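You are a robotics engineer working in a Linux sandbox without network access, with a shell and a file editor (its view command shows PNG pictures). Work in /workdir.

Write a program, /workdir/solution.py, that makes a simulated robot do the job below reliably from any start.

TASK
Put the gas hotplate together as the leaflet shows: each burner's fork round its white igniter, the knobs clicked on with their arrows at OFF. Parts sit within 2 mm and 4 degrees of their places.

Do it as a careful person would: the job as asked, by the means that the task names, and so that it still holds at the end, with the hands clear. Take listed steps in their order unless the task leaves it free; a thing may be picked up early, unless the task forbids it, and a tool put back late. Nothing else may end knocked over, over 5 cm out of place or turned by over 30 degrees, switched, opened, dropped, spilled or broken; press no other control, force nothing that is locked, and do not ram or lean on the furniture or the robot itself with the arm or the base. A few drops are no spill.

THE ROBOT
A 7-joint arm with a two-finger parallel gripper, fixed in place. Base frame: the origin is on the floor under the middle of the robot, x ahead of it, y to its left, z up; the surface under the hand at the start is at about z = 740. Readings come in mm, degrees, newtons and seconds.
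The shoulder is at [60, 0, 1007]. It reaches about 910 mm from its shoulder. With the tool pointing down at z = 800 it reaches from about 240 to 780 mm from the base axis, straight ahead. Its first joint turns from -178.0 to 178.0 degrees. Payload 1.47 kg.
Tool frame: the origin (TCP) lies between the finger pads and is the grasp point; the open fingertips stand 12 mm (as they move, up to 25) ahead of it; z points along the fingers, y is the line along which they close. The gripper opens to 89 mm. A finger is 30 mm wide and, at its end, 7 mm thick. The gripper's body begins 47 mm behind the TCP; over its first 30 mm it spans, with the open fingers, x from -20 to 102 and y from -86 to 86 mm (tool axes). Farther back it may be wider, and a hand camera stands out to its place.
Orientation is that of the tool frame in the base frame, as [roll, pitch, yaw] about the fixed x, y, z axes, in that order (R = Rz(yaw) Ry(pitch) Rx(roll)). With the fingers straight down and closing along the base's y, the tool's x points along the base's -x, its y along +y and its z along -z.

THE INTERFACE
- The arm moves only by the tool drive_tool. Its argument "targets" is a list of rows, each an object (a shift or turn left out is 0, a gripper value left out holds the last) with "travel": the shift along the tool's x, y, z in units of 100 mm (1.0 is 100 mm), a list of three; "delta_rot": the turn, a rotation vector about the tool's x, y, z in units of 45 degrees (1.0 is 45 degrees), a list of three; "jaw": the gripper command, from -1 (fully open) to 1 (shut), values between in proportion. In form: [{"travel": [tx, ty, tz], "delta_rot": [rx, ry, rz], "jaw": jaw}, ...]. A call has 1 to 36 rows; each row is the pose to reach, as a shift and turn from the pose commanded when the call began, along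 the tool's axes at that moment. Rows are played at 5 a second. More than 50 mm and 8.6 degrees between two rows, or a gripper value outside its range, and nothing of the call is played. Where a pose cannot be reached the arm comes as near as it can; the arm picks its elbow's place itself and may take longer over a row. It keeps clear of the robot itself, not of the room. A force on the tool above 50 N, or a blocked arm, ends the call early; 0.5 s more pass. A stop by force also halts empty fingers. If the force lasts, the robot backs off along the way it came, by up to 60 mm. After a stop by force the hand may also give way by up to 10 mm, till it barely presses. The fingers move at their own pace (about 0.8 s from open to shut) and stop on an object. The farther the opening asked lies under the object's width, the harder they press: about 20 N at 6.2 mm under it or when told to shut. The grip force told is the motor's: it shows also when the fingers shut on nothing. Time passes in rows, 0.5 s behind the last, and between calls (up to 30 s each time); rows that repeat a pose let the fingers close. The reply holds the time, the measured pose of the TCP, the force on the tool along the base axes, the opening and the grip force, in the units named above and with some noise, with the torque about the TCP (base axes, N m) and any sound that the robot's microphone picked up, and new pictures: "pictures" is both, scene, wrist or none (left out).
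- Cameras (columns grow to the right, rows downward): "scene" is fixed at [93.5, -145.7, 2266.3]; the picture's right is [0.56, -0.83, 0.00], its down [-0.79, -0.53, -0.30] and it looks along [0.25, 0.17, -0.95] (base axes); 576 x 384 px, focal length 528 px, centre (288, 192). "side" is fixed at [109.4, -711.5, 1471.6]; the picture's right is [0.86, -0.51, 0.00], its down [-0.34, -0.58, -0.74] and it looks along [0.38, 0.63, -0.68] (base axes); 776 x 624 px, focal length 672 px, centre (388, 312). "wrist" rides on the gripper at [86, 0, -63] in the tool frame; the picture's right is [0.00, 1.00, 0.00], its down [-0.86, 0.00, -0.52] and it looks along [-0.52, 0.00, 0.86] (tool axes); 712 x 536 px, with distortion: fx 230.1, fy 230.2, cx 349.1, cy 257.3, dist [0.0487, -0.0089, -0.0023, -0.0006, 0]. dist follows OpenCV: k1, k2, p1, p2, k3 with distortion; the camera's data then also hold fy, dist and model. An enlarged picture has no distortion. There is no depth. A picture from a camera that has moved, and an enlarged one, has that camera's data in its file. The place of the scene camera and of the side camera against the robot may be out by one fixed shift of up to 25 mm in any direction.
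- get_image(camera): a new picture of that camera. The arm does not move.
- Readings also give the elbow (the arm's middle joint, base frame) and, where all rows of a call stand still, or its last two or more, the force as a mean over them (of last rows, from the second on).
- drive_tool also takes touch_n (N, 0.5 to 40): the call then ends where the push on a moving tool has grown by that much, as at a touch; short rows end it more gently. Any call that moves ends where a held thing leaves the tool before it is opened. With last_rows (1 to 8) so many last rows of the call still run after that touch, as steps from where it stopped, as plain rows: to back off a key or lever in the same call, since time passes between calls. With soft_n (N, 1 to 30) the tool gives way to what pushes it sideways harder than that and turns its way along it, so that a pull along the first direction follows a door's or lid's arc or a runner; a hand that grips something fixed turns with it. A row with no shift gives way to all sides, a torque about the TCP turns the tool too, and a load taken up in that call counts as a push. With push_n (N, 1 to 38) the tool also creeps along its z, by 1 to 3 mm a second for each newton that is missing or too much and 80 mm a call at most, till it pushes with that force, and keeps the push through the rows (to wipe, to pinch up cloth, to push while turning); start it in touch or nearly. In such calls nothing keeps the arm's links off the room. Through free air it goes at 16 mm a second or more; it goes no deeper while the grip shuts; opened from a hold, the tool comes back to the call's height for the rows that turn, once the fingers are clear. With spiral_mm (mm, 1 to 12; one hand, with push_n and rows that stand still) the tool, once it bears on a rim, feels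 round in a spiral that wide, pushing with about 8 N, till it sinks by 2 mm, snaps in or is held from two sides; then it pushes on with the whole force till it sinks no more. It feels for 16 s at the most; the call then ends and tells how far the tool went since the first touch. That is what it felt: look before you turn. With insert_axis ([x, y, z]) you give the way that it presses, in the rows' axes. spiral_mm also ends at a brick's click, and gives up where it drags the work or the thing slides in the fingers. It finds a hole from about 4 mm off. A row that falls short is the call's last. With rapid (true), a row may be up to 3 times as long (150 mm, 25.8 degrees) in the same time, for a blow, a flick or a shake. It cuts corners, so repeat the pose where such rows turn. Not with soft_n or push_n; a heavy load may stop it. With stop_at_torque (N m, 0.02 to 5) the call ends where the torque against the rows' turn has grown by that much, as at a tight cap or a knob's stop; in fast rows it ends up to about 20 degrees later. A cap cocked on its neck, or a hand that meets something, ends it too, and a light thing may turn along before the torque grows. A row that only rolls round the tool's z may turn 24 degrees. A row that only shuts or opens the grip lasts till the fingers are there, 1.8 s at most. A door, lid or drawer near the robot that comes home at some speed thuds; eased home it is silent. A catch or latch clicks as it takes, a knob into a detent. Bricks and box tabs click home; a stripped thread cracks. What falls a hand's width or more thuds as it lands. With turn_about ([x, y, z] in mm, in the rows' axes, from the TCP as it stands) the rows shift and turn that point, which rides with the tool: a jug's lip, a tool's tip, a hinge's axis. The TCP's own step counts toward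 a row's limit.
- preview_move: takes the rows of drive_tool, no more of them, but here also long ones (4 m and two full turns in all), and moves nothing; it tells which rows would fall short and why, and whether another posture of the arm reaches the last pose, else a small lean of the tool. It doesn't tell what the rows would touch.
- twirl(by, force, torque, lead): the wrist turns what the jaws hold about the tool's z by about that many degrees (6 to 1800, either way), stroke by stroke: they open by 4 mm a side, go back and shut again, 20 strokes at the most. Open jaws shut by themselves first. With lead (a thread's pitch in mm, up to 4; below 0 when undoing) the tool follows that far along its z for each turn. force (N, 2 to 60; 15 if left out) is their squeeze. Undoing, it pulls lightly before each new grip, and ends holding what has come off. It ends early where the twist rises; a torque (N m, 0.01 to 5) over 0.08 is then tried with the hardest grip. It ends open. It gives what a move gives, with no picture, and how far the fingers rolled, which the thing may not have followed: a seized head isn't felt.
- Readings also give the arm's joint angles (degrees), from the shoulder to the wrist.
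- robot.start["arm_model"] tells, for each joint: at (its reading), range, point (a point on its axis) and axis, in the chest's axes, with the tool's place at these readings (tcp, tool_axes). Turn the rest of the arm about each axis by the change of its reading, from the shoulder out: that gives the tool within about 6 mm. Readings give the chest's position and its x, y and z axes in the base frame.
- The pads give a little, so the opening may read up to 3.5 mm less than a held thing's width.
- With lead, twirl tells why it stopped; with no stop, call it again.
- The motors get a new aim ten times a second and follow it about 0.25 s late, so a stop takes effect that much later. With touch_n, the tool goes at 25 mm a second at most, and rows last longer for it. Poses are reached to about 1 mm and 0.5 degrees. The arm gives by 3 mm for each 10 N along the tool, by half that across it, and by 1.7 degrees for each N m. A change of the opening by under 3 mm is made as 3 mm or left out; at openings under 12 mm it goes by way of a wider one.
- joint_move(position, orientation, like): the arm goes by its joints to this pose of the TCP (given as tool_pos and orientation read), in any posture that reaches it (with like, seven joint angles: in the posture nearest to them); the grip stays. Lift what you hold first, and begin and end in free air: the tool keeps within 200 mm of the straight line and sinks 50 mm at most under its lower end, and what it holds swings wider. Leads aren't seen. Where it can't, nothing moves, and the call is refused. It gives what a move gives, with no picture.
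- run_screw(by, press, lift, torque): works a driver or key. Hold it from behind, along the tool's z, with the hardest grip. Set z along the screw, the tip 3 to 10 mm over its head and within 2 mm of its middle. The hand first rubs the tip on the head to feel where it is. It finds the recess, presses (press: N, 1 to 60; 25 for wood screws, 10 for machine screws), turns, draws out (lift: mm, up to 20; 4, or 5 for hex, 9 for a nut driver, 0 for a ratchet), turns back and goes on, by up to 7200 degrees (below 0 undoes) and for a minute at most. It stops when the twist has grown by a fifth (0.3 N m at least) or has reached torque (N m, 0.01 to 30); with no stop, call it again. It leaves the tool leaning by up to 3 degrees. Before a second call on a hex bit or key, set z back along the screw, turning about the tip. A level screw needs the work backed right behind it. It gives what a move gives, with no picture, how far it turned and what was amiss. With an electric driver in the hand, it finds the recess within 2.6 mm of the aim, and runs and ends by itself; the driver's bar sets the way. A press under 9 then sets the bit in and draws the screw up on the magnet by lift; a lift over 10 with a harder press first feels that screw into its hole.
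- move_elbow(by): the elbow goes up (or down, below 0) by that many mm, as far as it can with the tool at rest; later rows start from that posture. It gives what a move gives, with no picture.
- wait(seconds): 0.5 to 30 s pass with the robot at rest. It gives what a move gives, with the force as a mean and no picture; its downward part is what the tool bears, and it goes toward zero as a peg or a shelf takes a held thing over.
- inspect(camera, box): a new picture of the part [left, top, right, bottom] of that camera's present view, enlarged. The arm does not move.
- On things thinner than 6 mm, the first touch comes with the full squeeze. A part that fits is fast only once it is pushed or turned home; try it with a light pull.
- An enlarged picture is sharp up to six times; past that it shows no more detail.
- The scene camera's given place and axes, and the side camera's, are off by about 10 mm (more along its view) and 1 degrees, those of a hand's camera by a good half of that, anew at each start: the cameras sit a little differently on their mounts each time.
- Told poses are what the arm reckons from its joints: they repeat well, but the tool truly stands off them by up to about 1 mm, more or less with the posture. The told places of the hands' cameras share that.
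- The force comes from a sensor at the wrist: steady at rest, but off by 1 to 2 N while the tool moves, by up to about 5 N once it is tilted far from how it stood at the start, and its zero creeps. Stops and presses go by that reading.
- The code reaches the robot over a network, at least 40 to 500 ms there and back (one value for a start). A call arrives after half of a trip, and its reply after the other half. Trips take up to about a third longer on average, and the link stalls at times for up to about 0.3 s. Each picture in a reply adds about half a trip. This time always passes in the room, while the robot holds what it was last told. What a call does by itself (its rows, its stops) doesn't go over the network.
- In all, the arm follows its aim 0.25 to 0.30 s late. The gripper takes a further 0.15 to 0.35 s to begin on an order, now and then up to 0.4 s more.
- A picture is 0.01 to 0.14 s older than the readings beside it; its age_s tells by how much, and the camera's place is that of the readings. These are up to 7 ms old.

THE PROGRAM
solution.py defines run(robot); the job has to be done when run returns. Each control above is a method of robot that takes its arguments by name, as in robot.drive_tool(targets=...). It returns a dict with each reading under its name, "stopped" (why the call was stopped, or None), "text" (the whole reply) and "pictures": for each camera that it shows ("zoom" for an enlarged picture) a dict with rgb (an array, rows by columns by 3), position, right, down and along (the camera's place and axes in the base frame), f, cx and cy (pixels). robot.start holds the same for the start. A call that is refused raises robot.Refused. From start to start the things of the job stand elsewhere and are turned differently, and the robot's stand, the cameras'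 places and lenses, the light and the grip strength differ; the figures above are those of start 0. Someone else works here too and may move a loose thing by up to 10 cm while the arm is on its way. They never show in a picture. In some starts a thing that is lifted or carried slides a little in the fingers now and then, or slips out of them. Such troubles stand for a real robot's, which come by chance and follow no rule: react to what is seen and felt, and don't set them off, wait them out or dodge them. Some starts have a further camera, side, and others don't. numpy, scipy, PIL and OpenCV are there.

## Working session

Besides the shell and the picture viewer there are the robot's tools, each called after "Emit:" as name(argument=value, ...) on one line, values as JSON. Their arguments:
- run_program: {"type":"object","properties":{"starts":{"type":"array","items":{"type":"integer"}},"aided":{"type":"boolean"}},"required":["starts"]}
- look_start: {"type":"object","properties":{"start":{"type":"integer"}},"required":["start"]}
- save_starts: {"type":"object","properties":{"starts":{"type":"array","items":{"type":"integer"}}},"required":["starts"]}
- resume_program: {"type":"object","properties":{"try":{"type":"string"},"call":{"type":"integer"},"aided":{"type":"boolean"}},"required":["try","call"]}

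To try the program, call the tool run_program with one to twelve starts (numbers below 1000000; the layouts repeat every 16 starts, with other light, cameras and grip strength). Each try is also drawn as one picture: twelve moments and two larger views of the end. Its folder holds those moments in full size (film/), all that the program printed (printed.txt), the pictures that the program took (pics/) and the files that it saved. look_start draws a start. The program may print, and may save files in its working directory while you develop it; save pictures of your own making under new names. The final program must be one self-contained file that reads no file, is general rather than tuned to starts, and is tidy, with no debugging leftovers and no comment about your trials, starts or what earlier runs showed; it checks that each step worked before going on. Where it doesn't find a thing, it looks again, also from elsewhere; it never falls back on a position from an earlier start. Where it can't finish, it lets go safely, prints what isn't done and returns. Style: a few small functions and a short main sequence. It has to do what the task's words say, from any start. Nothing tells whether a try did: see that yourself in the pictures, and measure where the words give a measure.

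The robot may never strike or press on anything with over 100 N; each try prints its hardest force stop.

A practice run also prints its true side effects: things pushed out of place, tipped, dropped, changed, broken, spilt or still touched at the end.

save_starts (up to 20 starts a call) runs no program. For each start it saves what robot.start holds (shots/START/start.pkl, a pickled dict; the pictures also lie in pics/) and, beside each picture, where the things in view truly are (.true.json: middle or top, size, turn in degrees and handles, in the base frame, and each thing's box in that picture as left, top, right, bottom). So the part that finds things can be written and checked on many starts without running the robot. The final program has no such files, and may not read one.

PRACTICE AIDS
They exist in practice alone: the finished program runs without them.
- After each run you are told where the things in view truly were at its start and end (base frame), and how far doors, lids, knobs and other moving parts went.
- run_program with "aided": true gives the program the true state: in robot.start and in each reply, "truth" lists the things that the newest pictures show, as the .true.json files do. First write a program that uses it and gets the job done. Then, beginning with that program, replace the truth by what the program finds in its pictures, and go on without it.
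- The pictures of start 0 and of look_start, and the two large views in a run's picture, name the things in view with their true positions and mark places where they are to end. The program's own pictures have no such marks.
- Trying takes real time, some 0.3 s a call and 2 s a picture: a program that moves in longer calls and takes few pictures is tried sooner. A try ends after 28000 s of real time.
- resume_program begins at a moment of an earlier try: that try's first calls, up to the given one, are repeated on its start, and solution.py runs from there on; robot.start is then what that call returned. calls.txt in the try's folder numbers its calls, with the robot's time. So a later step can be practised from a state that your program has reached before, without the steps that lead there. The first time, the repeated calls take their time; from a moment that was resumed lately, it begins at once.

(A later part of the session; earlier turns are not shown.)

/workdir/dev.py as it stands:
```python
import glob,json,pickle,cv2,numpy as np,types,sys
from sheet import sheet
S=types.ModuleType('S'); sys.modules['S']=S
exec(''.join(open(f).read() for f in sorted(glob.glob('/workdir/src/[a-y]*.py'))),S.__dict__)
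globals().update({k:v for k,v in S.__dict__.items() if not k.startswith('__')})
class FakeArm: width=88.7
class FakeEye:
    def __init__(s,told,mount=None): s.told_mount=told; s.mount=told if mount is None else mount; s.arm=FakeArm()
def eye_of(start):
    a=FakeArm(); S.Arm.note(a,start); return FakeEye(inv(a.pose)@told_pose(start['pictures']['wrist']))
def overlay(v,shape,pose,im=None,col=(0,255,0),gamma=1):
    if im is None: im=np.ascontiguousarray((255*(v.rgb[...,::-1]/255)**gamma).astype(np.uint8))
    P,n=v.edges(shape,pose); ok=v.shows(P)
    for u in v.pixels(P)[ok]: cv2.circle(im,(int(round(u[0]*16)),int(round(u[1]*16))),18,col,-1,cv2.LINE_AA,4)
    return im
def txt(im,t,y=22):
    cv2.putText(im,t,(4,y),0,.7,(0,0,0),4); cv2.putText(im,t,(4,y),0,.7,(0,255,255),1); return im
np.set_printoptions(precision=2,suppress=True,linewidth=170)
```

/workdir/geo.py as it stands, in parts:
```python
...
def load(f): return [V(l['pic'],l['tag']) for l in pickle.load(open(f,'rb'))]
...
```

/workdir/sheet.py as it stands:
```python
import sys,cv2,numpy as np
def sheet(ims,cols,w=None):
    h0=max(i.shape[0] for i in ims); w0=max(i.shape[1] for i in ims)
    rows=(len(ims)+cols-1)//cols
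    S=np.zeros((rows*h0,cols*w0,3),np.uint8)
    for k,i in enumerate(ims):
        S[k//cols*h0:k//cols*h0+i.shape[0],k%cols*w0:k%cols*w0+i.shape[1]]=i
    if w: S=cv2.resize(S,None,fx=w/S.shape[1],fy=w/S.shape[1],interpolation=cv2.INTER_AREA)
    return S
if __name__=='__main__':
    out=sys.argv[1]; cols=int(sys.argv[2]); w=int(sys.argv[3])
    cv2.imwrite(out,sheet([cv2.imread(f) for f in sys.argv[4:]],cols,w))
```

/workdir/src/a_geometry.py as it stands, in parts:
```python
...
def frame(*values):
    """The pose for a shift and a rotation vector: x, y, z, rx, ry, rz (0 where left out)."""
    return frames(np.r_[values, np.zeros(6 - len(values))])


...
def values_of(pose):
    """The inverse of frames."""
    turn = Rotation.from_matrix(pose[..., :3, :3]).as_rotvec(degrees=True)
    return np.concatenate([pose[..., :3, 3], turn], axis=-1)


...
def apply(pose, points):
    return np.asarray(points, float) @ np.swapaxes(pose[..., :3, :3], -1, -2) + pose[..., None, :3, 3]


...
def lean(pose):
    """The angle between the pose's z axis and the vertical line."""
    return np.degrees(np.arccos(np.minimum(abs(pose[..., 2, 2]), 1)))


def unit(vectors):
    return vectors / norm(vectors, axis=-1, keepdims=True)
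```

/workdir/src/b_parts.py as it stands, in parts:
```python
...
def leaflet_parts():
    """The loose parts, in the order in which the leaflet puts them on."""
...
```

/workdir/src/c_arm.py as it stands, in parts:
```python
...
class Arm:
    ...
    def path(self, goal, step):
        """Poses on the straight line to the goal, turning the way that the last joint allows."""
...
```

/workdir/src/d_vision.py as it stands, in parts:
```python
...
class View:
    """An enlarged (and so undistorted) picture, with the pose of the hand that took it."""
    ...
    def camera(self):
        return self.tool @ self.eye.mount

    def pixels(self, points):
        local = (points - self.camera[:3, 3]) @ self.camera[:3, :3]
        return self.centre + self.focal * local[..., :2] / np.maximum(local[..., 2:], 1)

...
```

```bash
cd /workdir; cat devlib.py geo.py t4.py; ls start0/pics; cat shots/1/pics/000_side.true.json | head -c 2500
```

```text
import numpy as np, cv2, pickle
from scipy.spatial.transform import Rotation as Rot
def Rof(o): return Rot.from_euler('xyz',o,degrees=True).as_matrix()
def down(yaw): return Rof([180,0,yaw])
def Ry(a): return Rot.from_euler('y',a,degrees=True).as_matrix()
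def Rx(a): return Rot.from_euler('x',a,degrees=True).as_matrix()
def Rz(a): return Rot.from_euler('z',a,degrees=True).as_matrix()
CAMP=np.array([86,0,-63.])
def project(c,P):
    P=np.atleast_2d(P)-c['position']; z=P@c['along']; x=P@c['right']/z; y=P@c['down']/z
    if 'dist' in c:
        k1,k2,p1,p2,k3=c['dist']; r=x*x+y*y; g=1+k1*r+k2*r*r
        x,y=x*g+2*p1*x*y+p2*(r+2*x*x),y*g+p1*(r+2*y*y)+2*p2*x*y
    return np.c_[c['cx']+c['f']*x,c['cy']+c.get('fy',c['f'])*y]
class Arm:
    def __init__(s,robot):
        s.r=robot; s.last=robot.start; s.p=np.array(s.last['tool_pos'],float); s.R=Rof(s.last['orientation'])
        c=robot.start['pictures']['wrist']; s.K={k:v for k,v in c.items() if k!='rgb'}
        s.cp=s.R.T@(c['position']-s.p); s.ca={k:s.R.T@c[k] for k in('right','down','along')}
        s.log=[]
    def cam(s):
        p=np.array(s.last['tool_pos']);R=Rof(s.last['orientation'])
        c=dict(s.K); c['position']=p+R@s.cp
        for k,v in s.ca.items(): c[k]=R@v
        return c
    def rows(s,p,R,step=45,ang=8,jaw=None):
        d=s.R.T@(np.array(p)-s.p); w=Rot.from_matrix(s.R.T@R).as_rotvec(degrees=True)
        n=int(max(1,np.ceil(np.linalg.norm(d)/step),np.ceil(np.linalg.norm(w)/ang)))
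        r=[dict(travel=(d*k/n/100).tolist(),delta_rot=(w*k/n/45).tolist()) for k in range(1,n+1)]
        if jaw is not None:
            for x in r: x['jaw']=jaw
        return r
    def go(s,p,R=None,step=45,jaw=None,hold=0,**kw):
        R=s.R if R is None else R
        r=s.rows(p,R,step,jaw=jaw); r+=[r[-1]]*hold
        o=s.r.drive_tool(targets=r,**kw)
        s.p=np.array(p,float); s.R=R; s.last=o
        short=[v for k,v in o.items() if k.startswith('out of')]
        if short or o['stopped']:
            s.p=np.array(o['tool_pos'],float); s.R=Rof(o['orientation'])
        print('go',np.round(p,1),'->',o['tool_pos'],o['orientation'],o['stopped'],short,'F',o['ft_force'],'w',o['width'],o['joint angles'],o['time'])
        return o
    def zoom(s,P,rad,tag=''):
        c=s.cam(); P=np.array(P,float)
        d=np.array([[x,y,z] for x in(-1,1) for y in(-1,1) for z in(-.4,.4)])*rad*.8
        uv=project(c,P+d); lo=uv.min(0); hi=uv.max(0); m=(lo+hi)/2; w=max(hi[0]-lo[0],(hi[1]-lo[1])*712/536,60)/2; h=w*536/712
        w=min(w,355);h=min(h,267)
        m=np.clip(m,[w,h],[712-w,536-h])
        o=s.r.inspect(camera='wrist',box=[int(m[0]-w),int(m[1]-h),int(m[0]+w),int(m[1]+h)])
        z=o['pictures']['zoom']; s.log.append(dict(tag=tag,pic=z,pos=s.last['tool_pos'],ori=s.last['orientation'],truth=o.get('truth')))
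        return z
    def save(s,name='log.pkl'): pickle.dump(s.log,open(name,'wb'))
import numpy as np, cv2, pickle
from scipy.spatial.transform import Rotation as Rot
from scipy.optimize import least_squares
from scipy import ndimage as ndi
from sheet import sheet
def H(v):
    T=np.eye(4); T[:3,3]=v[:3]; T[:3,:3]=Rot.from_rotvec(v[3:6],degrees=True).as_matrix(); return T
def tf(T,P): return P@T[:3,:3].T+T[:3,3]
class V:
    def __init__(s,p,tag=''):
        s.tag=tag; s.rgb=p['rgb']; s.f=p['f']; s.cx=p['cx']; s.cy=p['cy']
        s.C=np.eye(4); s.C[:3,:3]=Rot.from_matrix(np.c_[p['right'],p['down'],p['along']]).as_matrix(); s.C[:3,3]=p['position']
        s.im=cv2.GaussianBlur(s.rgb.astype(np.float32),(0,0),1.0)
    def proj(s,P,D):
        q=tf(np.linalg.inv(s.C@D),np.atleast_2d(P)); return np.c_[s.cx+s.f*q[:,0]/q[:,2],s.cy+s.f*q[:,1]/q[:,2]]
    def eye(s,D): return (s.C@D)[:3,3]
    def ray(s,uv,D):
        uv=np.atleast_2d(uv); return np.c_[(uv[:,0]-s.cx)/s.f,(uv[:,1]-s.cy)/s.f,np.ones(len(uv))]@(s.C@D)[:3,:3].T
    def onz(s,uv,z,D):
        r=s.ray(uv,D); e=s.eye(D); return e+r*((z-e[2])/r[:,2:])
def load(f): return [V(l['pic'],l['tag']) for l in pickle.load(open(f,'rb'))]
def edges(v,uv,n,reach):
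    t=np.arange(-reach,reach+.01,.5); Q=uv[:,None]+n[:,None]*t[None,:,None]
    s=cv2.remap(v.im,Q[...,0].astype(np.float32),Q[...,1].astype(np.float32),cv2.INTER_LINEAR)
    g=np.linalg.norm(s[:,2:]-s[:,:-2],axis=2); k=np.clip(g.argmax(1),1,g.shape[1]-2); i=np.arange(len(g))
    a,b,c=g[i,k-1],g[i,k],g[i,k+1]; off=t[k+1]+.25*np.clip((a-c)/(a-2*b+c-1e-6),-2,2)
    h,w=v.im.shape[:2]; ok=(Q[:,[0,-1],0].min(1)>2)&(Q[:,[0,-1],0].max(1)<w-3)&(Q[:,[0,-1],1].min(1)>2)&(Q[:,[0,-1],1].max(1)<h-3)&(b>3)&(b>=a)&(b>=c)
    return off,b,ok
def circ(c,r,n=120):
    a=np.arange(n)*2*np.pi/n; return np.c_[c[0]+r*np.cos(a),c[1]+r*np.sin(a),np.full(n,c[2])]
def outline(eye,c,prof,hole=False,n=120):
    """visible mask for each circle of prof [(r,z)]"""
    M=[]
    for i,(r,z) in enumerate(prof):
        P=circ([c[0],c[1],c[2]+z],r,n); m=np.ones(n,bool)
        for j,(r2,z2) in enumerate(prof):
            if j==i: continue
            Q=eye+(P-eye)*((c[2]+z2-eye[2])/(P[:,2:]-eye[2])); rr=np.hypot(Q[:,0]-c[0],Q[:,1]-c[1])
            m&=(rr<r2) if hole else (rr>r2)
        M.append(m)
    return M
def fit(model,x0,views,D=None,reaches=(30,12,5,3),fix=(),verbose=True):
    """model(x,eye)->list of (points (closed curve samples), tangents-shifted points, mask); x dict; 'D' in x optional"""
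    keys=[k for k in x0 if k not in fix]; x=dict(x0)
    def un(p):
        y=dict(x); i=0
        for k in keys:
            n=np.size(x0[k]); y[k]=p[i:i+n] if np.ndim(x0[k]) else p[i]; i+=n
        return y
    Dof=lambda y:H(y['D']) if 'D' in y else D
    for reach in reaches:
        obs=[]
        for v in views:
            P,P2,m=model(x,v); uv=v.proj(P,Dof(x)); t=v.proj(P2,Dof(x))-uv; t/=np.linalg.norm(t,axis=1,keepdims=True); n=np.c_[t[:,1],-t[:,0]]
            off,g,ok=edges(v,uv,n,reach); m=m&ok; obs.append((m,(uv+n*off[:,None])[m],n[m]))
        def res(p):
            y=un(p); r=[((v.proj(model(y,v)[0][m],Dof(y))-q)*n).sum(1) for v,(m,q,n) in zip(views,obs)]
            return np.concatenate(r+[(p-p0)*.3])
        p0=np.concatenate([np.ravel(x[k]) for k in keys]).astype(float)
        s=least_squares(res,p0,loss='cauchy',f_scale=max(.6,reach/5),x_scale='jac',max_nfev=25); x=un(s.x)
    if verbose:
        r=s.fun[:-len(p0)]; print('n',len(r),'med',np.median(abs(r)).round(2),{k:np.round(x[k],2).tolist() for k in x})
    return x,obs
def draw(v,P,D,col=(0,255,0),im=None):
    im=v.rgb[...,::-1].copy() if im is None else im
    for u in v.proj(P,D):
        if abs(u).max()<5000: cv2.circle(im,(int(round(u[0]*16)),int(round(u[1]*16))),12,col,-1,cv2.LINE_AA,4)
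    return im
def rings(c,prof,eye,hole=False,n=120,vis=True):
    M=outline(eye,c,prof,hole,n) if vis else [np.ones(n,bool)]*len(prof)
    P=np.vstack([circ([c[0],c[1],c[2]+z],r,n) for r,z in prof]); d=P[:,:2]-np.array(c[:2])
    return P,P+np.c_[-d[:,1],d[:,0],0*d[:,0]]*1e-3,np.concatenate(M)
def cat(*L): return tuple(np.concatenate(x) for x in zip(*L))
def rect(v,D,c,z,size,res=.25):
    n=int(size/res); g=(np.arange(n)-n/2)*res; X,Y=np.meshgrid(c[0]+g,c[1]-g)
    uv=v.proj(np.c_[X.ravel(),Y.ravel(),np.full(X.size,z)],D).astype(np.float32).reshape(n,n,2)
    return cv2.remap(v.rgb[...,::-1].copy(),uv[...,0],uv[...,1],cv2.INTER_LINEAR)
from geo import *
from t3 import prof,D
L5=load('runs/005_start1/log.pkl'); L7=load('runs/007_start1/log.pkl')
R=pickle.load(open('runs/008_start1/log.pkl','rb'))
def grid(v,T,z,half,step=5,g=.6):
    res=half/330; X,Y=np.meshgrid(np.arange(660)*res-half,half-np.arange(660)*res)
    uv=v.proj(tf(T,np.c_[X.ravel(),Y.ravel(),np.full(X.size,z)]),D).astype(np.float32).reshape(*X.shape,2)
    im=cv2.remap(v.rgb[...,::-1].copy(),uv[...,0],uv[...,1],cv2.INTER_CUBIC); im=(255*(im/255)**g).astype(np.uint8); ov=im.copy()
    for k in range(-200,200,step):
        a=int(round((k+half)/res)); cv2.line(ov,(a,0),(a,2000),(0,255,0),1); b=int(round((half-k)/res)); cv2.line(ov,(0,b),(2000,b),(0,255,0),1)
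        for o in(im,ov): cv2.putText(o,str(k),(a,12),0,.35,(0,0,255)); cv2.putText(o,str(k),(0,b),0,.4,(0,0,255))
    return cv2.addWeighted(im,.7,ov,.3,0)
if __name__=='__main__':
    g=lambda n:[v for v in L5 if v.tag==n]
    l=R[-1]; v=V(l['pic']); T=np.eye(4); T[:3,:3]=Rot.from_euler('xyz',l['ori'],degrees=True).as_matrix(); T[:3,3]=l['pos']
    # tool plane x=const: axes y,z
    A=T@np.array([[0,0,1,0],[1,0,0,0],[0,1,0,0],[0,0,0,1.]])
    yl=lambda x,y,a:H([x,y,740,0,0,a])
    ims=[grid(v,A,8,30,2,.45),grid(g('red gas knob')[0],yl(338,-448,173),27,22,2),grid(g('small burner body')[0],yl(712,-134,-66)@H([0,6,0,0,0,0]),17.5,45),
      grid(g('large burner body')[1],yl(698,254,-77)@H([0,6,0,0,0,0]),17.5,66),grid(g('small grate')[1],yl(539,-300,-104),68,100,10),grid(g('small drip ring')[1],yl(337,-276,0),14,75,10),
      prof(L7[21],[701,552,740]+np.array([0,0,0]),110,10,u=[np.sin(np.radians(25)),-np.cos(np.radians(25)),0]),
      prof(L7[21],[701,552,740]-98*np.array([np.cos(np.radians(25)),np.sin(np.radians(25)),0]),110,10,u=[np.sin(np.radians(25)),-np.cos(np.radians(25)),0]),
      prof(L7[20],[409,417,740],100,10,zlo=-70)]
    cv2.imwrite('v/a.png',sheet(ims,3))
000_scene.json
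000_scene.png
000_side.json
000_side.png
000_wrist.json
000_wrist.png
{"time_s": 0.0, "things": [{"name": "hotplate base", "centre": [428.0, 54.0, 789.0], "size": [460.0, 331.0, 97.0], "yaw": -89.0, "tilt": 0, "foot_top_z": [740.0, 837.0], "box": [152, 194, 446, 441]}, {"name": "large drip ring", "centre": [409.0, 417.0, 747.0], "size": [178.0, 178.0, 14.0], "yaw": -94.0, "tilt": 0, "foot_top_z": [740.0, 754.0], "box": [157, 180, 249, 238]}, {"name": "large burner body", "centre": [698.0, 254.0, 756.0], "size": [100.0, 112.0, 32.0], "yaw": -77.0, "tilt": 0, "foot_top_z": [740.0, 771.0], "box": [343, 180, 392, 211]}, {"name": "large flame ring", "centre": [723.0, 119.0, 748.0], "size": [96.0, 96.0, 17.0], "yaw": -89.0, "tilt": 0, "foot_top_z": [740.0, 757.0], "box": [389, 210, 439, 248]}, {"name": "black ring cap", "centre": [734.0, -20.0, 747.0], "size": [100.0, 100.0, 14.0], "yaw": -3.0, "tilt": 0, "foot_top_z": [740.0, 754.0], "box": [435, 246, 491, 284]}, {"name": "inner flame crown", "centre": [432.0, 553.0, 750.0], "size": [30.0, 32.0, 21.0], "yaw": -74.0, "tilt": 0, "foot_top_z": [740.0, 761.0], "box": [179, 164, 196, 181]}, {"name": "inner burner disc", "centre": [317.0, 598.0, 747.0], "size": [36.0, 36.0, 14.0], "yaw": 27.0, "tilt": 0, "foot_top_z": [740.0, 754.0], "box": [120, 174, 138, 186]}, {"name": "large grate", "centre": [701.0, 552.0, 774.0], "size": [204.0, 204.0, 68.0], "yaw": -155.0, "tilt": 0, "foot_top_z": [740.0, 808.0], "box": [234, 96, 356, 173]}, {"name": "small drip ring", "centre": [337.0, -276.0, 747.0], "size": [134.0, 134.0, 14.0], "yaw": -91.0, "tilt": 0, "foot_top_z": [740.0, 754.0], "box": [306, 428, 405, 520]}, {"name": "small burner body", "centre": [712.0, -134.0, 755.0], "size": [56.0, 68.0, 30.0], "yaw": -66.0, "tilt": 0, "foot_top_z":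 [740.0, 769.0], "box": [480, 288, 513, 316]}, {"name": "small flame ring", "centre": [715.0, -294.0, 748.0], "size": [53.0, 53.0, 17.0], "yaw": -69.0, "tilt": 0, "foot_top_z": [740.0, 757.0], "box": [544, 346, 580, 379]}, {"name": "small burner disc", "centre": [789.0, -393.0, 747.0], "size": [58.0, 58.0, 14.0], "yaw": -169.0, "tilt": 0, "foot_top_z": [740.0, 754.0], "box": [622, 366, 662, 398]}, {"name": "small grate", "centre": [539.0, -300.0, 774.0], "size": [166.0, 166.0, 68.0], "yaw": -104.0, "tilt": 0, "foot_top_z": [740.0, 808.0], "box": [407, 351, 559, 481]}, {"name": "red gas knob", "centre": [338.0, -448.0, 754.0], "size": [33.0, 34.0, 27.0], "yaw": 173.0, "tilt": 0, "foot_top_z": [740.0, 767.0], "box": [417, 553, 447, 590]}, {"name": "red gas kn
```

View /workdir/start0/pics/000_side.png

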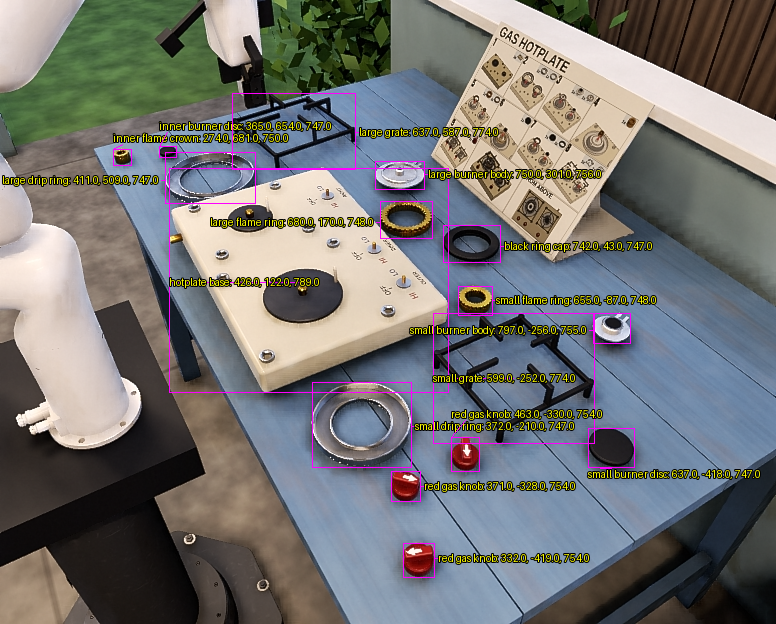

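View /workdir/v/a.png

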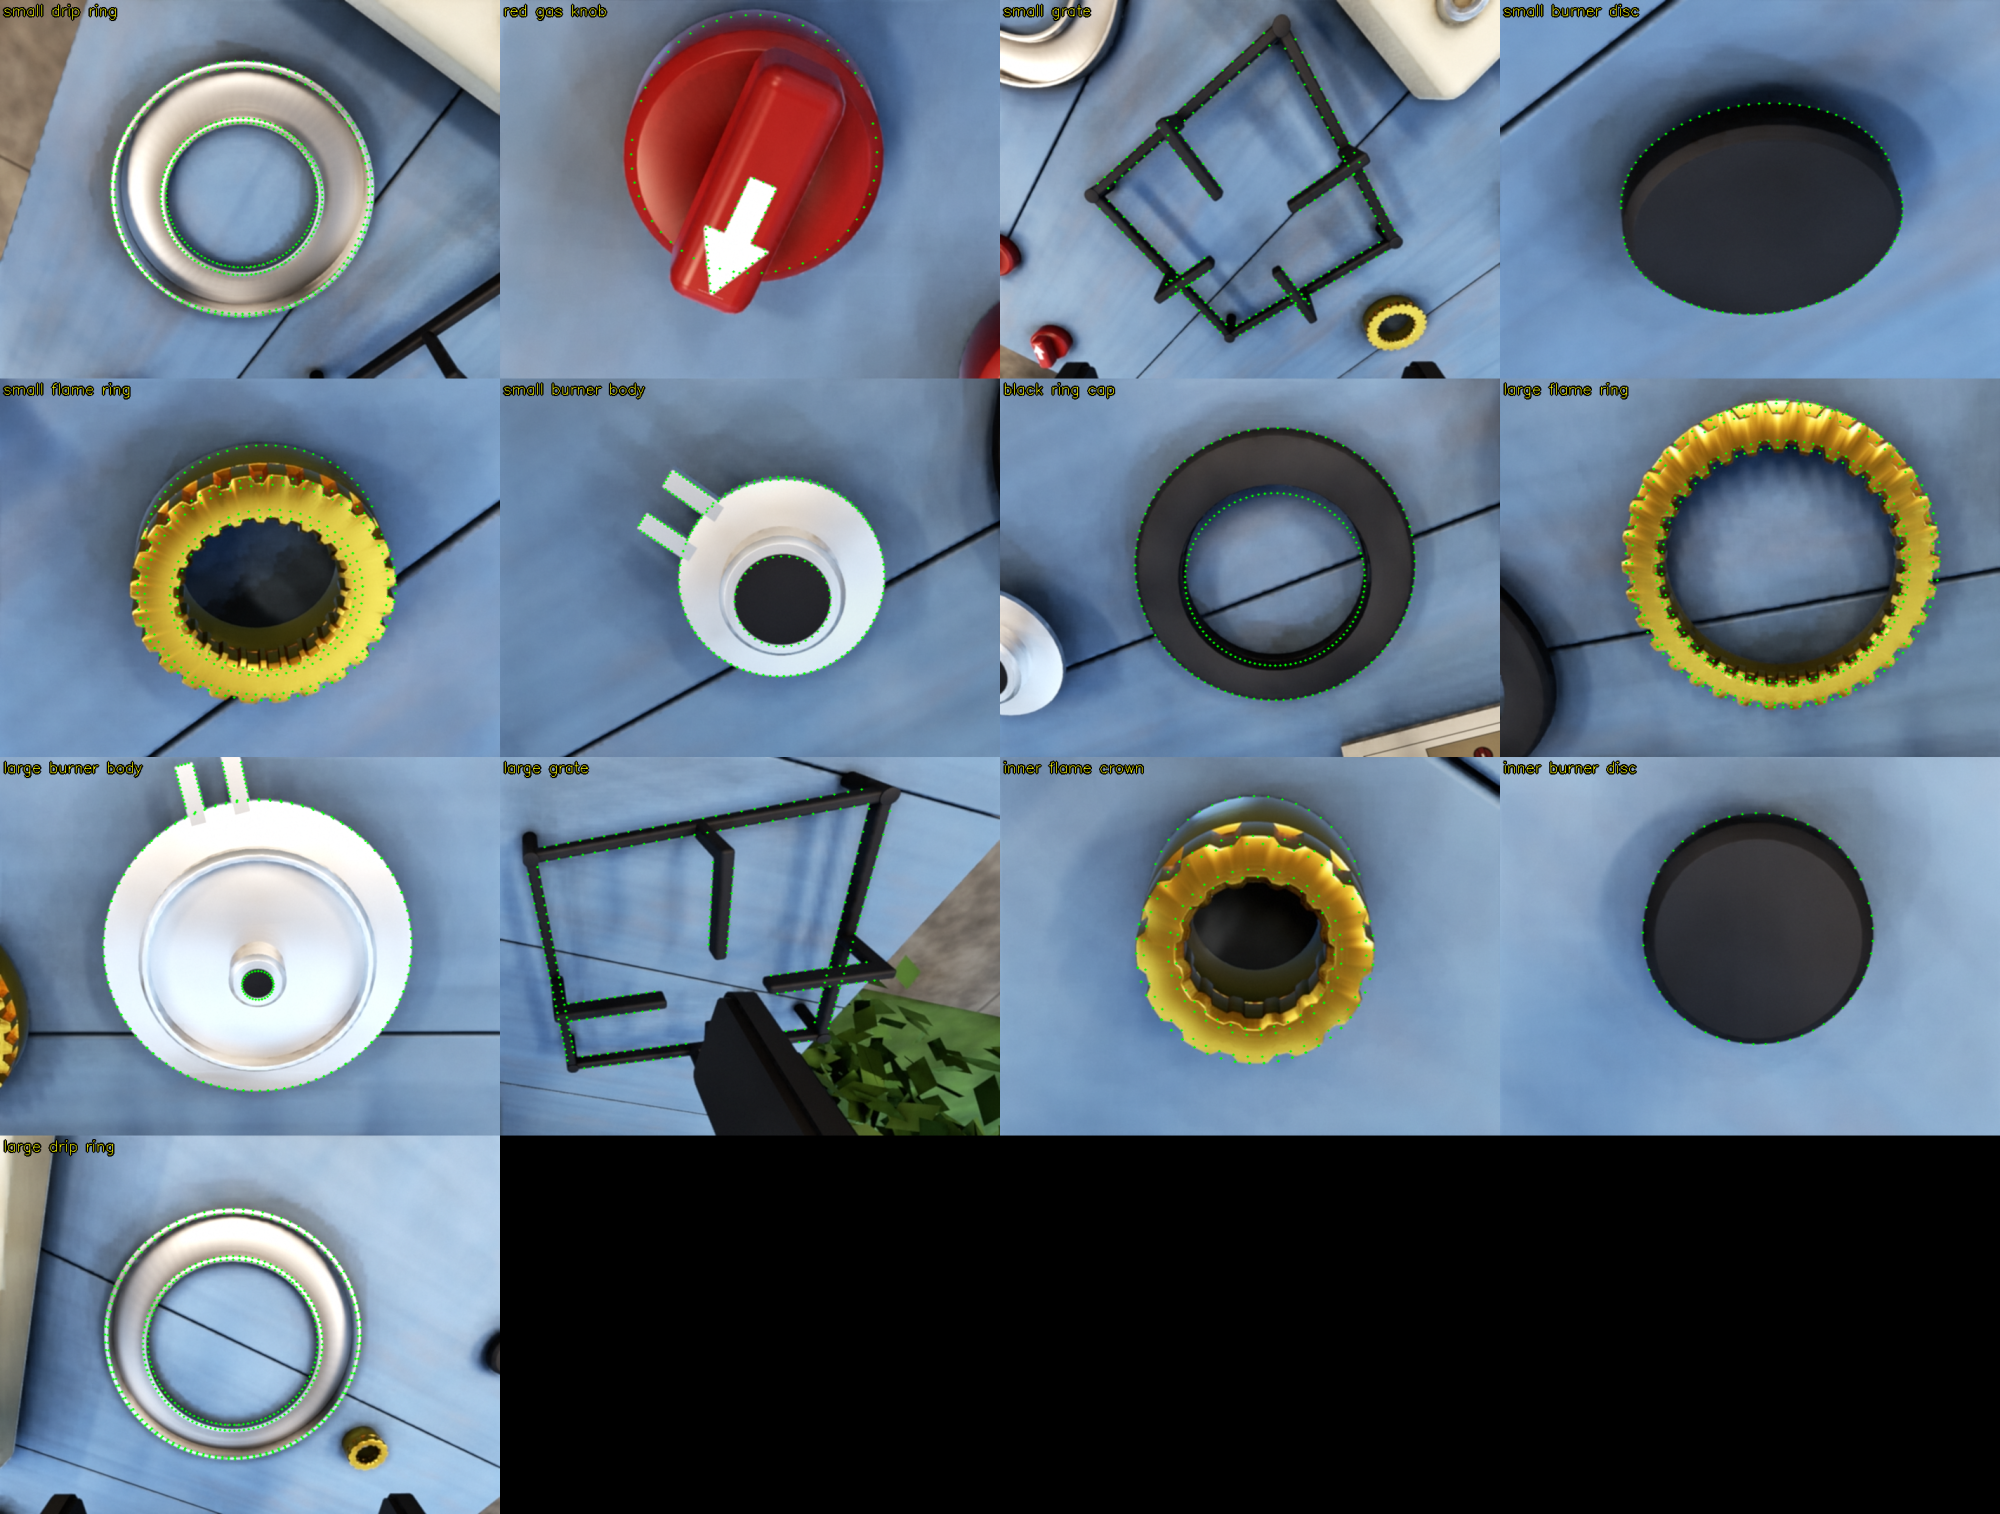

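```bash
cd /workdir; cat > t6.py <<'E'
from dev import *
told,mount,base=pickle.load(open('cal1b.pkl','rb')); eye=FakeEye(told,mount)
ld=lambda f:[(l['tag'],View(l['pic'],eye)) for l in pickle.load(open(f,'rb'))]
L=ld('runs/005_start1/log.pkl')+ld('runs/007_start1/log.pkl')
T=json.load(open('shots/1/pics/000_side.true.json'))['things']
parts={p.name:p for p in leaflet_parts()}
if __name__=='__main__':
    for k,(t,v) in enumerate(L): print(k,t,v.camera[:3,3].round(),round(float(lean(v.camera))),round(v.focal))
    for t in T: print(t['name'],t['centre'],t['size'],t['yaw'])
E
python t6.py; cat > /tmp/x.py <<'E'
import sys; sys.path.insert(0,'/workdir')
from t6 import *
cv2.imwrite('v/a.png',sheet([txt(np.ascontiguousarray((255*(v.rgb[...,::-1]/255)**.8).astype(np.uint8)),str(k)+t) for k,(t,v) in enumerate(L) if k>=26],5,2000))
E
python /tmp/x.py
```

```text
0 small drip ring [ 335. -274.  971.] 31 391
1 small drip ring [ 296. -209.  970.] 31 614
2 red gas knob [ 337. -447.  918.] 31 1284
3 red gas knob [ 321. -393.  918.] 31 1767
4 small grate [ 537. -297.  997.] 31 284
5 small grate [ 488. -240.  997.] 31 461
6 small burner disc [ 614. -300.  911.] 31 1577
7 small burner disc [ 621. -286.  910.] 31 1603
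8 small flame ring [ 634. -257.  913.] 31 1213
9 small flame ring [ 640. -242.  912.] 31 1246
10 small burner body [ 672. -124.  919.] 31 799
11 small burner body [ 664. -105.  919.] 31 878
12 black ring cap [682. -17. 909.] 31 597
13 black ring cap [680.   1. 909.] 31 635
14 large flame ring [675. 113. 912.] 31 688
15 large flame ring [667. 130. 913.] 31 743
16 large burner body [641. 235. 919.] 31 737
17 large burner body [636. 253. 919.] 31 746
18 large grate [556. 384. 992.] 32 575
19 large grate [551. 390. 992.] 32 591
20 inner flame crown [423. 531. 921.] 32 1449
21 inner flame crown [383. 524. 915.] 31 1710
22 inner burner disc [327. 582. 937.] 31 1248
23 inner burner disc [275. 559. 909.] 32 1493
24 large drip ring [406. 416. 970.] 32 276
25 large drip ring [337. 382. 971.] 32 448
26 stem [288. 160. 926.] 31 1316
27 stem [288. 160. 926.] 32 1318
28 sock [288. 160. 926.] 32 1691
29 sock [288. 160. 926.] 32 1718
30 big [288. 160. 926.] 32 705
31 stem [304. 170. 936.] 31 719
32 stem [304. 170. 936.] 31 1825
33 stem [304. 171. 936.] 31 2757
34 big [420. 412. 829.] 76 1029
35 big [420. 412. 829.] 76 2750
36 big [420. 412. 829.] 76 2735
37 small [420. 412. 830.] 76 2704
38 stem [420. 412. 830.] 76 2728
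39 sock [420. 412. 830.] 76 2762
40 sock [420. 412. 829.] 76 2308
41 large burner body [564. 392. 858.] 73 983
42 large flame ring [564. 392. 858.] 73 1675
43 black ring cap [564. 392. 859.] 73 2384
44 inner flame crown [306. 384. 813.] 73 2190
45 inner burner disc [306. 384. 813.] 73 964
46 large drip ring [306. 384. 813.] 73 255
47 large grate [306. 384. 813.] 73 1070
48 large burner body [306. 384. 813.] 73 1186
49 small flame ring [ 305. -255.  834.] 73 2728
50 small burner disc [ 305. -255.  834.] 73 2772
51 small grate [ 305. -255.  834.] 73 455
52 red gas knob [ 305. -255.  834.] 73 1998
53 red gas knob [ 305. -255.  834.] 73 2704
54 red gas knob [ 305. -255.  834.] 73 2772
hotplate base [428.0, 54.0, 789.0] [460.0, 331.0, 97.0] -89.0
large drip ring [409.0, 417.0, 747.0] [178.0, 178.0, 14.0] -94.0
large burner body [698.0, 254.0, 756.0] [100.0, 112.0, 32.0] -77.0
large flame ring [723.0, 119.0, 748.0] [96.0, 96.0, 17.0] -89.0
black ring cap [734.0, -20.0, 747.0] [100.0, 100.0, 14.0] -3.0
inner flame crown [432.0, 553.0, 750.0] [30.0, 32.0, 21.0] -74.0
inner burner disc [317.0, 598.0, 747.0] [36.0, 36.0, 14.0] 27.0
large grate [701.0, 552.0, 774.0] [204.0, 204.0, 68.0] -155.0
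small drip ring [337.0, -276.0, 747.0] [134.0, 134.0, 14.0] -91.0
small burner body [712.0, -134.0, 755.0] [56.0, 68.0, 30.0] -66.0
small flame ring [715.0, -294.0, 748.0] [53.0, 53.0, 17.0] -69.0
small burner disc [789.0, -393.0, 747.0] [58.0, 58.0, 14.0] -169.0
small grate [539.0, -300.0, 774.0] [166.0, 166.0, 68.0] -104.0
red gas knob [338.0, -448.0, 754.0] [33.0, 34.0, 27.0] 173.0
red gas knob [476.0, -533.0, 754.0] [33.0, 34.0, 27.0] 39.0
red gas knob [399.0, -471.0, 754.0] [33.0, 34.0, 27.0] 15.0
```

View /workdir/v/a.png

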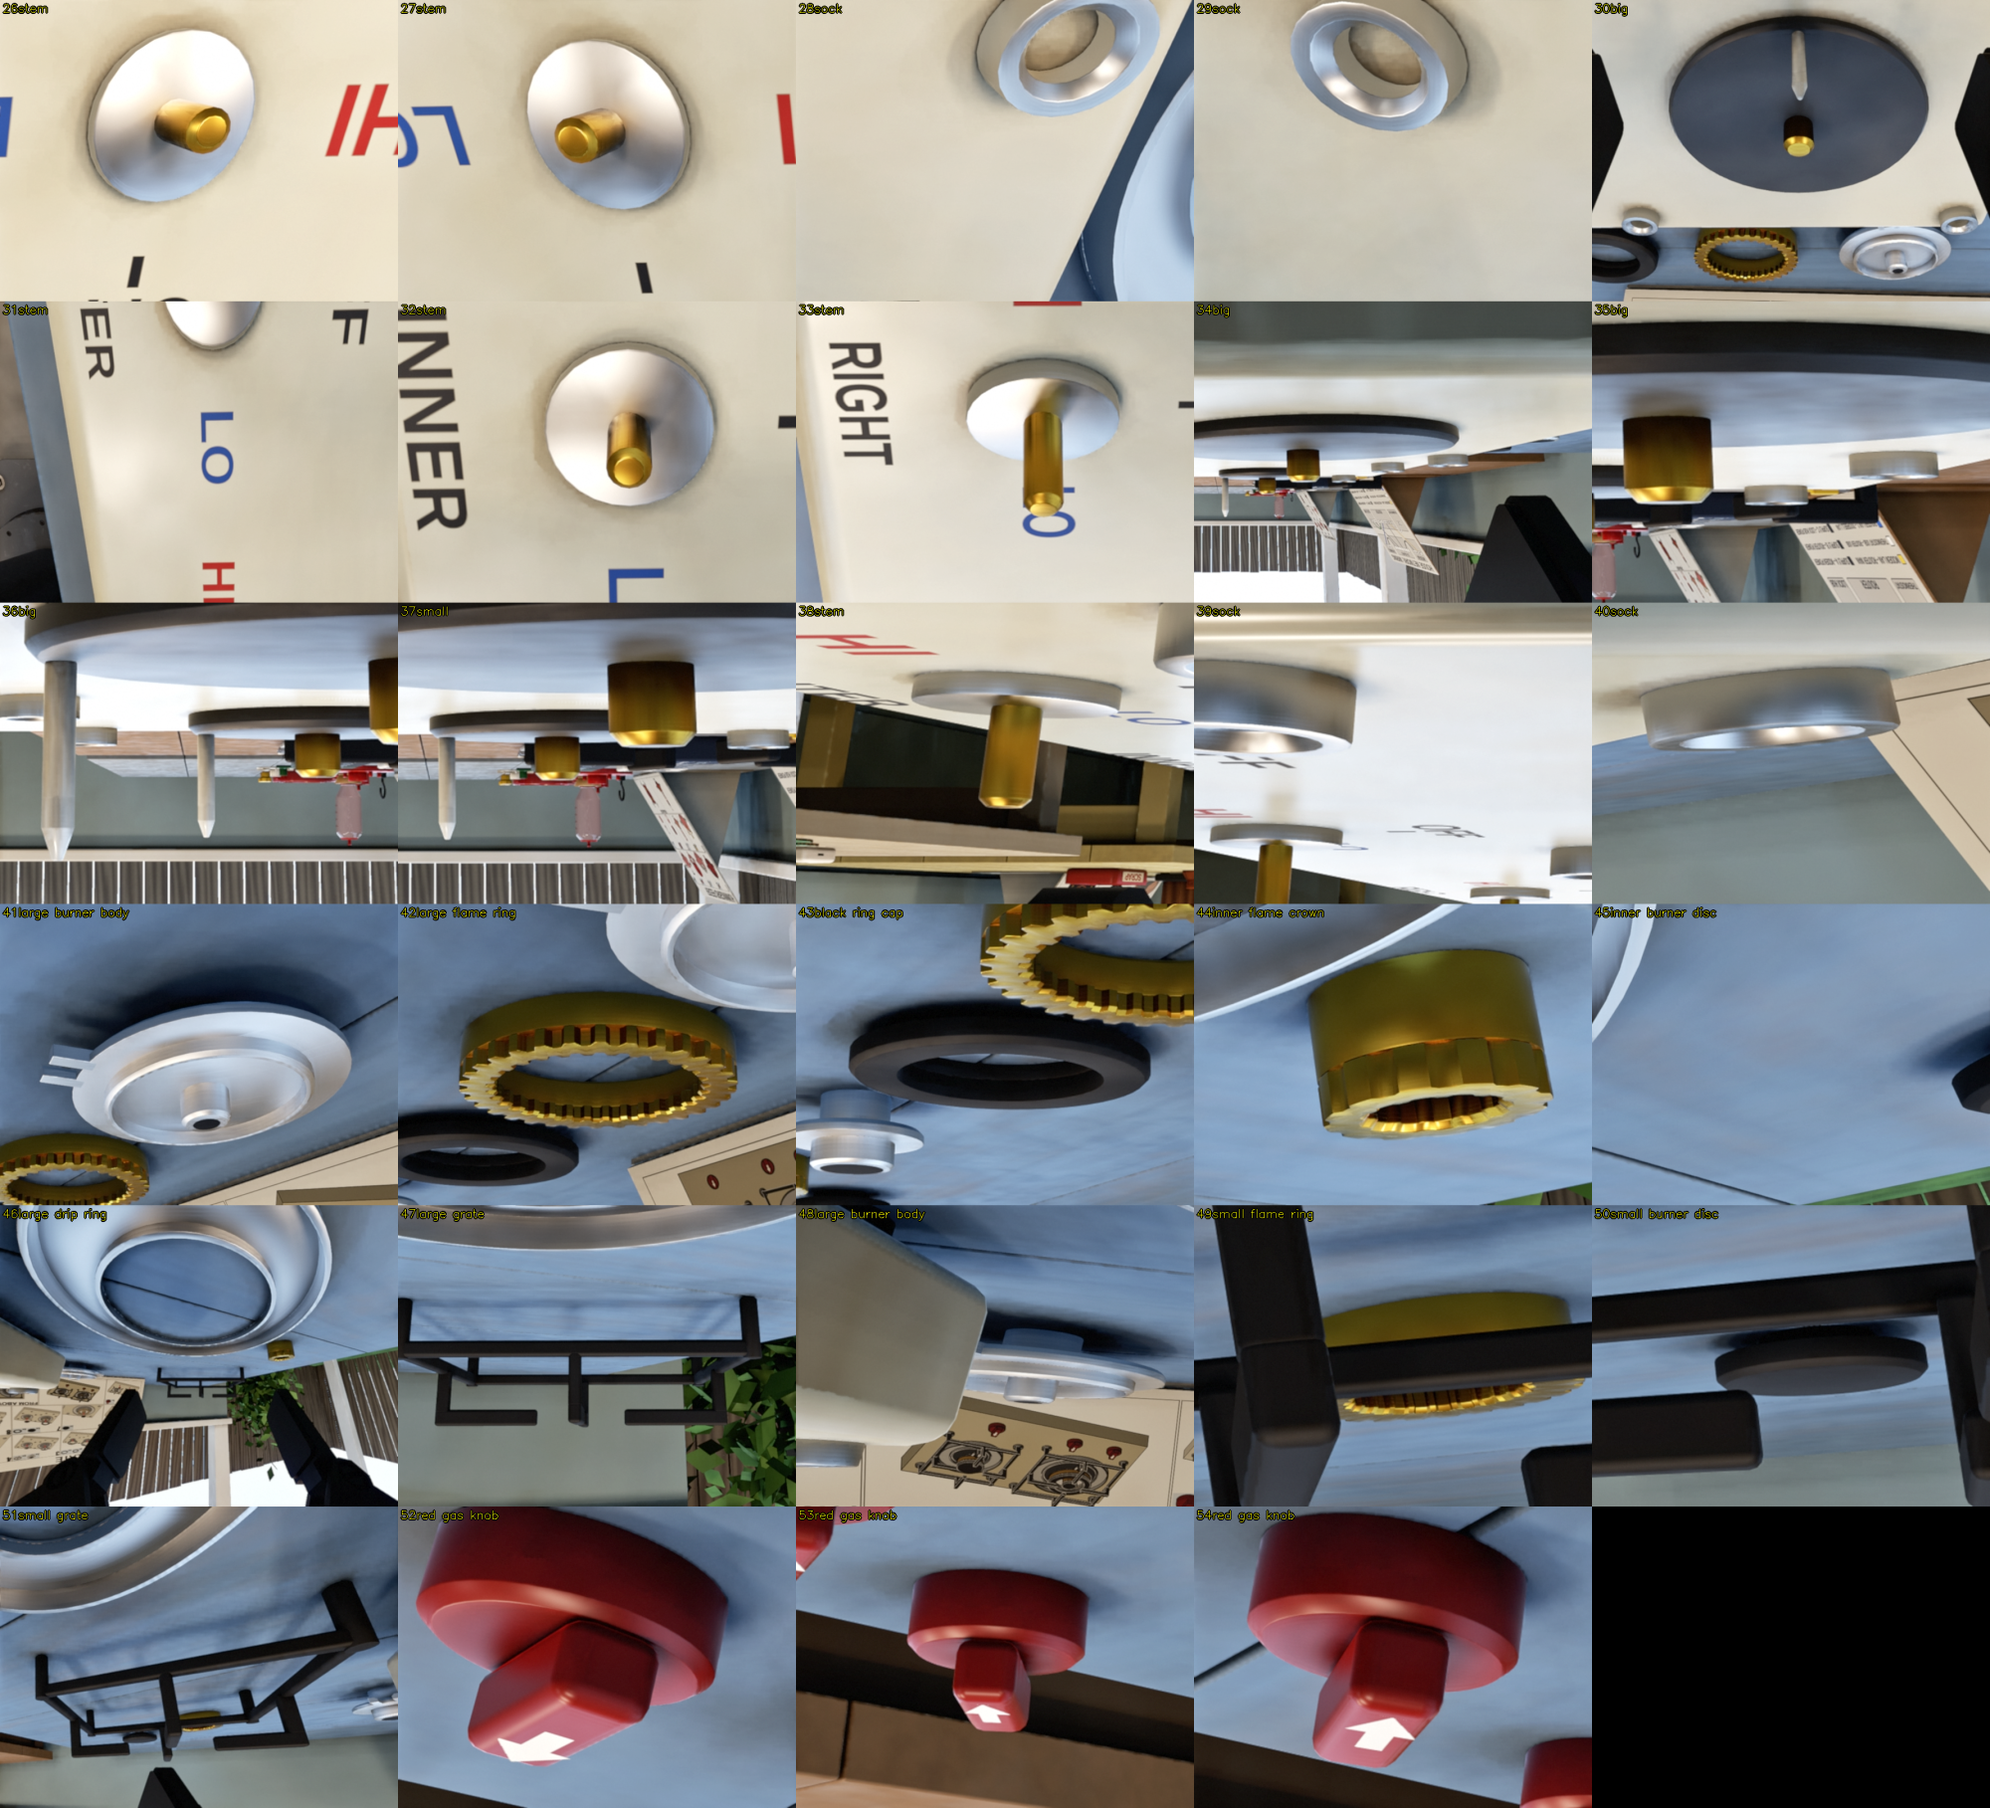

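```bash
cd /workdir; cat > t7.py <<'E'
from t6 import *
def rz(views,P,rs,zs):
    a=np.arange(90)*2*np.pi/90; tot=np.zeros((len(zs),len(rs)))
    for v in views:
        for i,z in enumerate(zs):
            pts=apply(P,np.stack([np.outer(rs,np.cos(a)),np.outer(rs,np.sin(a)),np.full((len(rs),90),z)],-1).reshape(-1,3)).reshape(len(rs),90,3)
            al=np.c_[-np.sin(a),np.cos(a),0*a]@P[:3,:3].T
            ac=unit(np.cross(pts-v.camera[:3,3],al))
            pix=norm(pts.mean((0,1))-v.camera[:3,3])/v.focal; h=max(.2,pix*.8)
            if not hasattr(v,'bl'): v.bl=cv2.GaussianBlur(255*(v.rgb/255)**.7,(0,0),.8)
            f=lambda p:cv2.remap(v.bl,v.pixels(p).astype(np.float32),None,cv2.INTER_LINEAR,borderMode=cv2.BORDER_REPLICATE)
            s=norm(f(pts+h*ac)-f(pts-h*ac),axis=-1); tot[i]+=(s/(s+25)).mean(1)
    return tot/len(views)
ims=[]
for n,ids,r0,r1,z1 in [('small drip ring',[0,1],38,70,18),('large drip ring',[24,25,46],60,92,18),('black ring cap',[12,13,43],26,54,18),('large flame ring',[14,15,42],30,52,20),('small flame ring',[8,9],12,30,20),('inner flame crown',[20,21,44],5,19,24),
   ('large burner body',[16,17,41],2,53,34),('small burner body',[10,11],8,31,34),('red gas knob',[2,3],10,20,18),('inner burner disc',[22,23],10,22,18),('small burner disc',[6,7],20,33,18)]:
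    t=[x for x in T if x['name']==n][0]; p=parts[n]; P=frame(*t['centre'][:2],740,0,0,t['yaw'])
    if 'body' in n: P=P@frame(0,6)
    V=[L[i][1] for i in ids]
    F,q=fit(p.shape,V[:2],P,np.array([1.5,1.5,.01,.01,.01,3 if p.period else 0]))
    rs=np.arange(r0,r1,.15); zs=np.arange(-2,z1,.25); M=rz(V,F,rs,zs)
    from scipy import ndimage as ndi
    pk=np.argwhere((M==ndi.maximum_filter(M,(9,7)))); pk=sorted(pk,key=lambda k:-M[tuple(k)])[:9]
    print(n,values_of(inv(P)@F)[:2],round(q,2),[(round(rs[j],1),round(zs[i],1),round(M[i,j],2)) for i,j in pk].__repr__().replace('np.float64',''))
    im=cv2.resize(cv2.applyColorMap((M[::-1]/M.max()*255).astype(np.uint8),cv2.COLORMAP_INFERNO),(660,400))
    for r in range(r0,r1,2): cv2.putText(im,str(r),(int((r-r0)/(r1-r0)*660)-4,395),0,.35,(0,255,0))
    for z in range(0,z1,2): cv2.putText(im,'-'+str(z),(0,int(400-(z+2)/(z1+2)*400)+3),0,.4,(0,255,0))
    ims.append(txt(im,n))
cv2.imwrite('v/a.png',sheet(ims,3))
E
python t7.py
```

```text
small drip ring [-0.14 -1.28] 0.41 [((40.4), (9.0), (0.8)), ((67.4), (15.5), (0.71)), ((42.0), (-0.5), (0.65)), ((65.0), (15.5), (0.63)), ((42.9), (4.5), (0.62)), ((43.1), (9.0), (0.57)), ((41.1), (14.8), (0.56)), ((67.4), (7.0), (0.55)), ((67.2), (8.8), (0.55))]
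large drip ring [1.01 0.92] 0.37 [((89.7), (12.8), (0.61)), ((62.1), (5.8), (0.61)), ((64.5), (5.8), (0.6)), ((61.0), (9.5), (0.59)), ((64.0), (7.5), (0.58)), ((62.4), (8.5), (0.57)), ((64.5), (-2.0), (0.52)), ((65.4), (-2.0), (0.52)), ((62.8), (0.0), (0.52))]
black ring cap [0.98 0.27] 0.29 [((51.6), (9.5), (0.52)), ((34.5), (13.5), (0.47)), ((49.7), (13.2), (0.46)), ((50.3), (11.5), (0.44)), ((34.7), (-1.0), (0.42)), ((35.9), (10.2), (0.36)), ((32.4), (17.2), (0.33)), ((31.2), (6.0), (0.32)), ((34.7), (5.8), (0.3))]
large flame ring [-0.85 -0.39] 0.34 [((36.6), (16.5), (0.47)), ((48.3), (17.0), (0.45)), ((36.4), (19.8), (0.4)), ((48.3), (14.5), (0.4)), ((48.4), (13.2), (0.4)), ((48.1), (0.0), (0.32)), ((45.6), (-1.5), (0.32)), ((48.1), (-2.0), (0.32)), ((37.0), (5.8), (0.3))]
small flame ring [0.49 0.29] 0.31 [((17.4), (17.0), (0.59)), ((27.0), (16.2), (0.53)), ((24.3), (5.0), (0.37)), ((25.2), (5.0), (0.37)), ((26.9), (1.0), (0.37)), ((23.1), (2.0), (0.36)), ((24.3), (2.8), (0.36)), ((26.0), (-2.0), (0.35)), ((16.2), (4.2), (0.35))]
inner flame crown [-0.49  0.02] 0.48 [((9.5), (19.8), (0.65)), ((10.6), (21.0), (0.64)), ((15.8), (20.8), (0.63)), ((10.7), (19.5), (0.57)), ((9.2), (16.2), (0.55)), ((16.1), (14.2), (0.52)), ((16.0), (18.0), (0.5)), ((10.1), (12.2), (0.45)), ((15.2), (-0.5), (0.44))]
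large burner body [-0.03 -0.32] 0.75 [((4.8), (31.5), (0.76)), ((50.0), (18.8), (0.67)), ((36.6), (25.0), (0.51)), ((8.9), (30.0), (0.51)), ((7.7), (31.5), (0.47)), ((35.1), (24.5), (0.45)), ((38.3), (20.2), (0.36)), ((7.5), (25.0), (0.33)), ((9.3), (26.0), (0.33))]
small burner body [0.45 0.05] 0.8 [((12.5), (28.5), (0.86)), ((28.3), (17.8), (0.75)), ((15.4), (27.8), (0.56)), ((16.7), (26.8), (0.54)), ((13.6), (33.8), (0.52)), ((14.6), (23.0), (0.38)), ((16.6), (17.8), (0.36)), ((26.9), (-1.8), (0.25)), ((25.6), (1.5), (0.22))]
red gas knob [0.04 0.55] 0.61 [((18.0), (12.0), (0.7)), ((17.4), (17.0), (0.49)), ((15.9), (14.8), (0.43)), ((15.6), (17.8), (0.4)), ((17.8), (-0.5), (0.36)), ((16.8), (5.5), (0.33)), ((13.6), (5.5), (0.23)), ((11.1), (-0.2), (0.23)), ((12.1), (-0.8), (0.23))]
inner burner disc [-0.53  1.  ] 0.98 [((18.0), (12.0), (0.79)), ((16.0), (14.0), (0.59)), ((17.1), (17.8), (0.38)), ((17.1), (7.8), (0.28)), ((16.0), (-2.0), (0.22)), ((16.2), (4.5), (0.22)), ((13.5), (3.0), (0.09)), ((12.7), (0.2), (0.08)), ((13.6), (15.0), (0.04))]
small burner disc [-0.48  1.15] 0.92 [((29.3), (12.0), (0.65)), ((27.2), (14.0), (0.48)), ((29.1), (6.2), (0.36)), ((32.6), (9.8), (0.31)), ((28.8), (1.0), (0.2)), ((27.3), (-1.2), (0.19)), ((22.4), (5.2), (0.15)), ((22.1), (-1.0), (0.15)), ((21.3), (4.2), (0.15))]
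```

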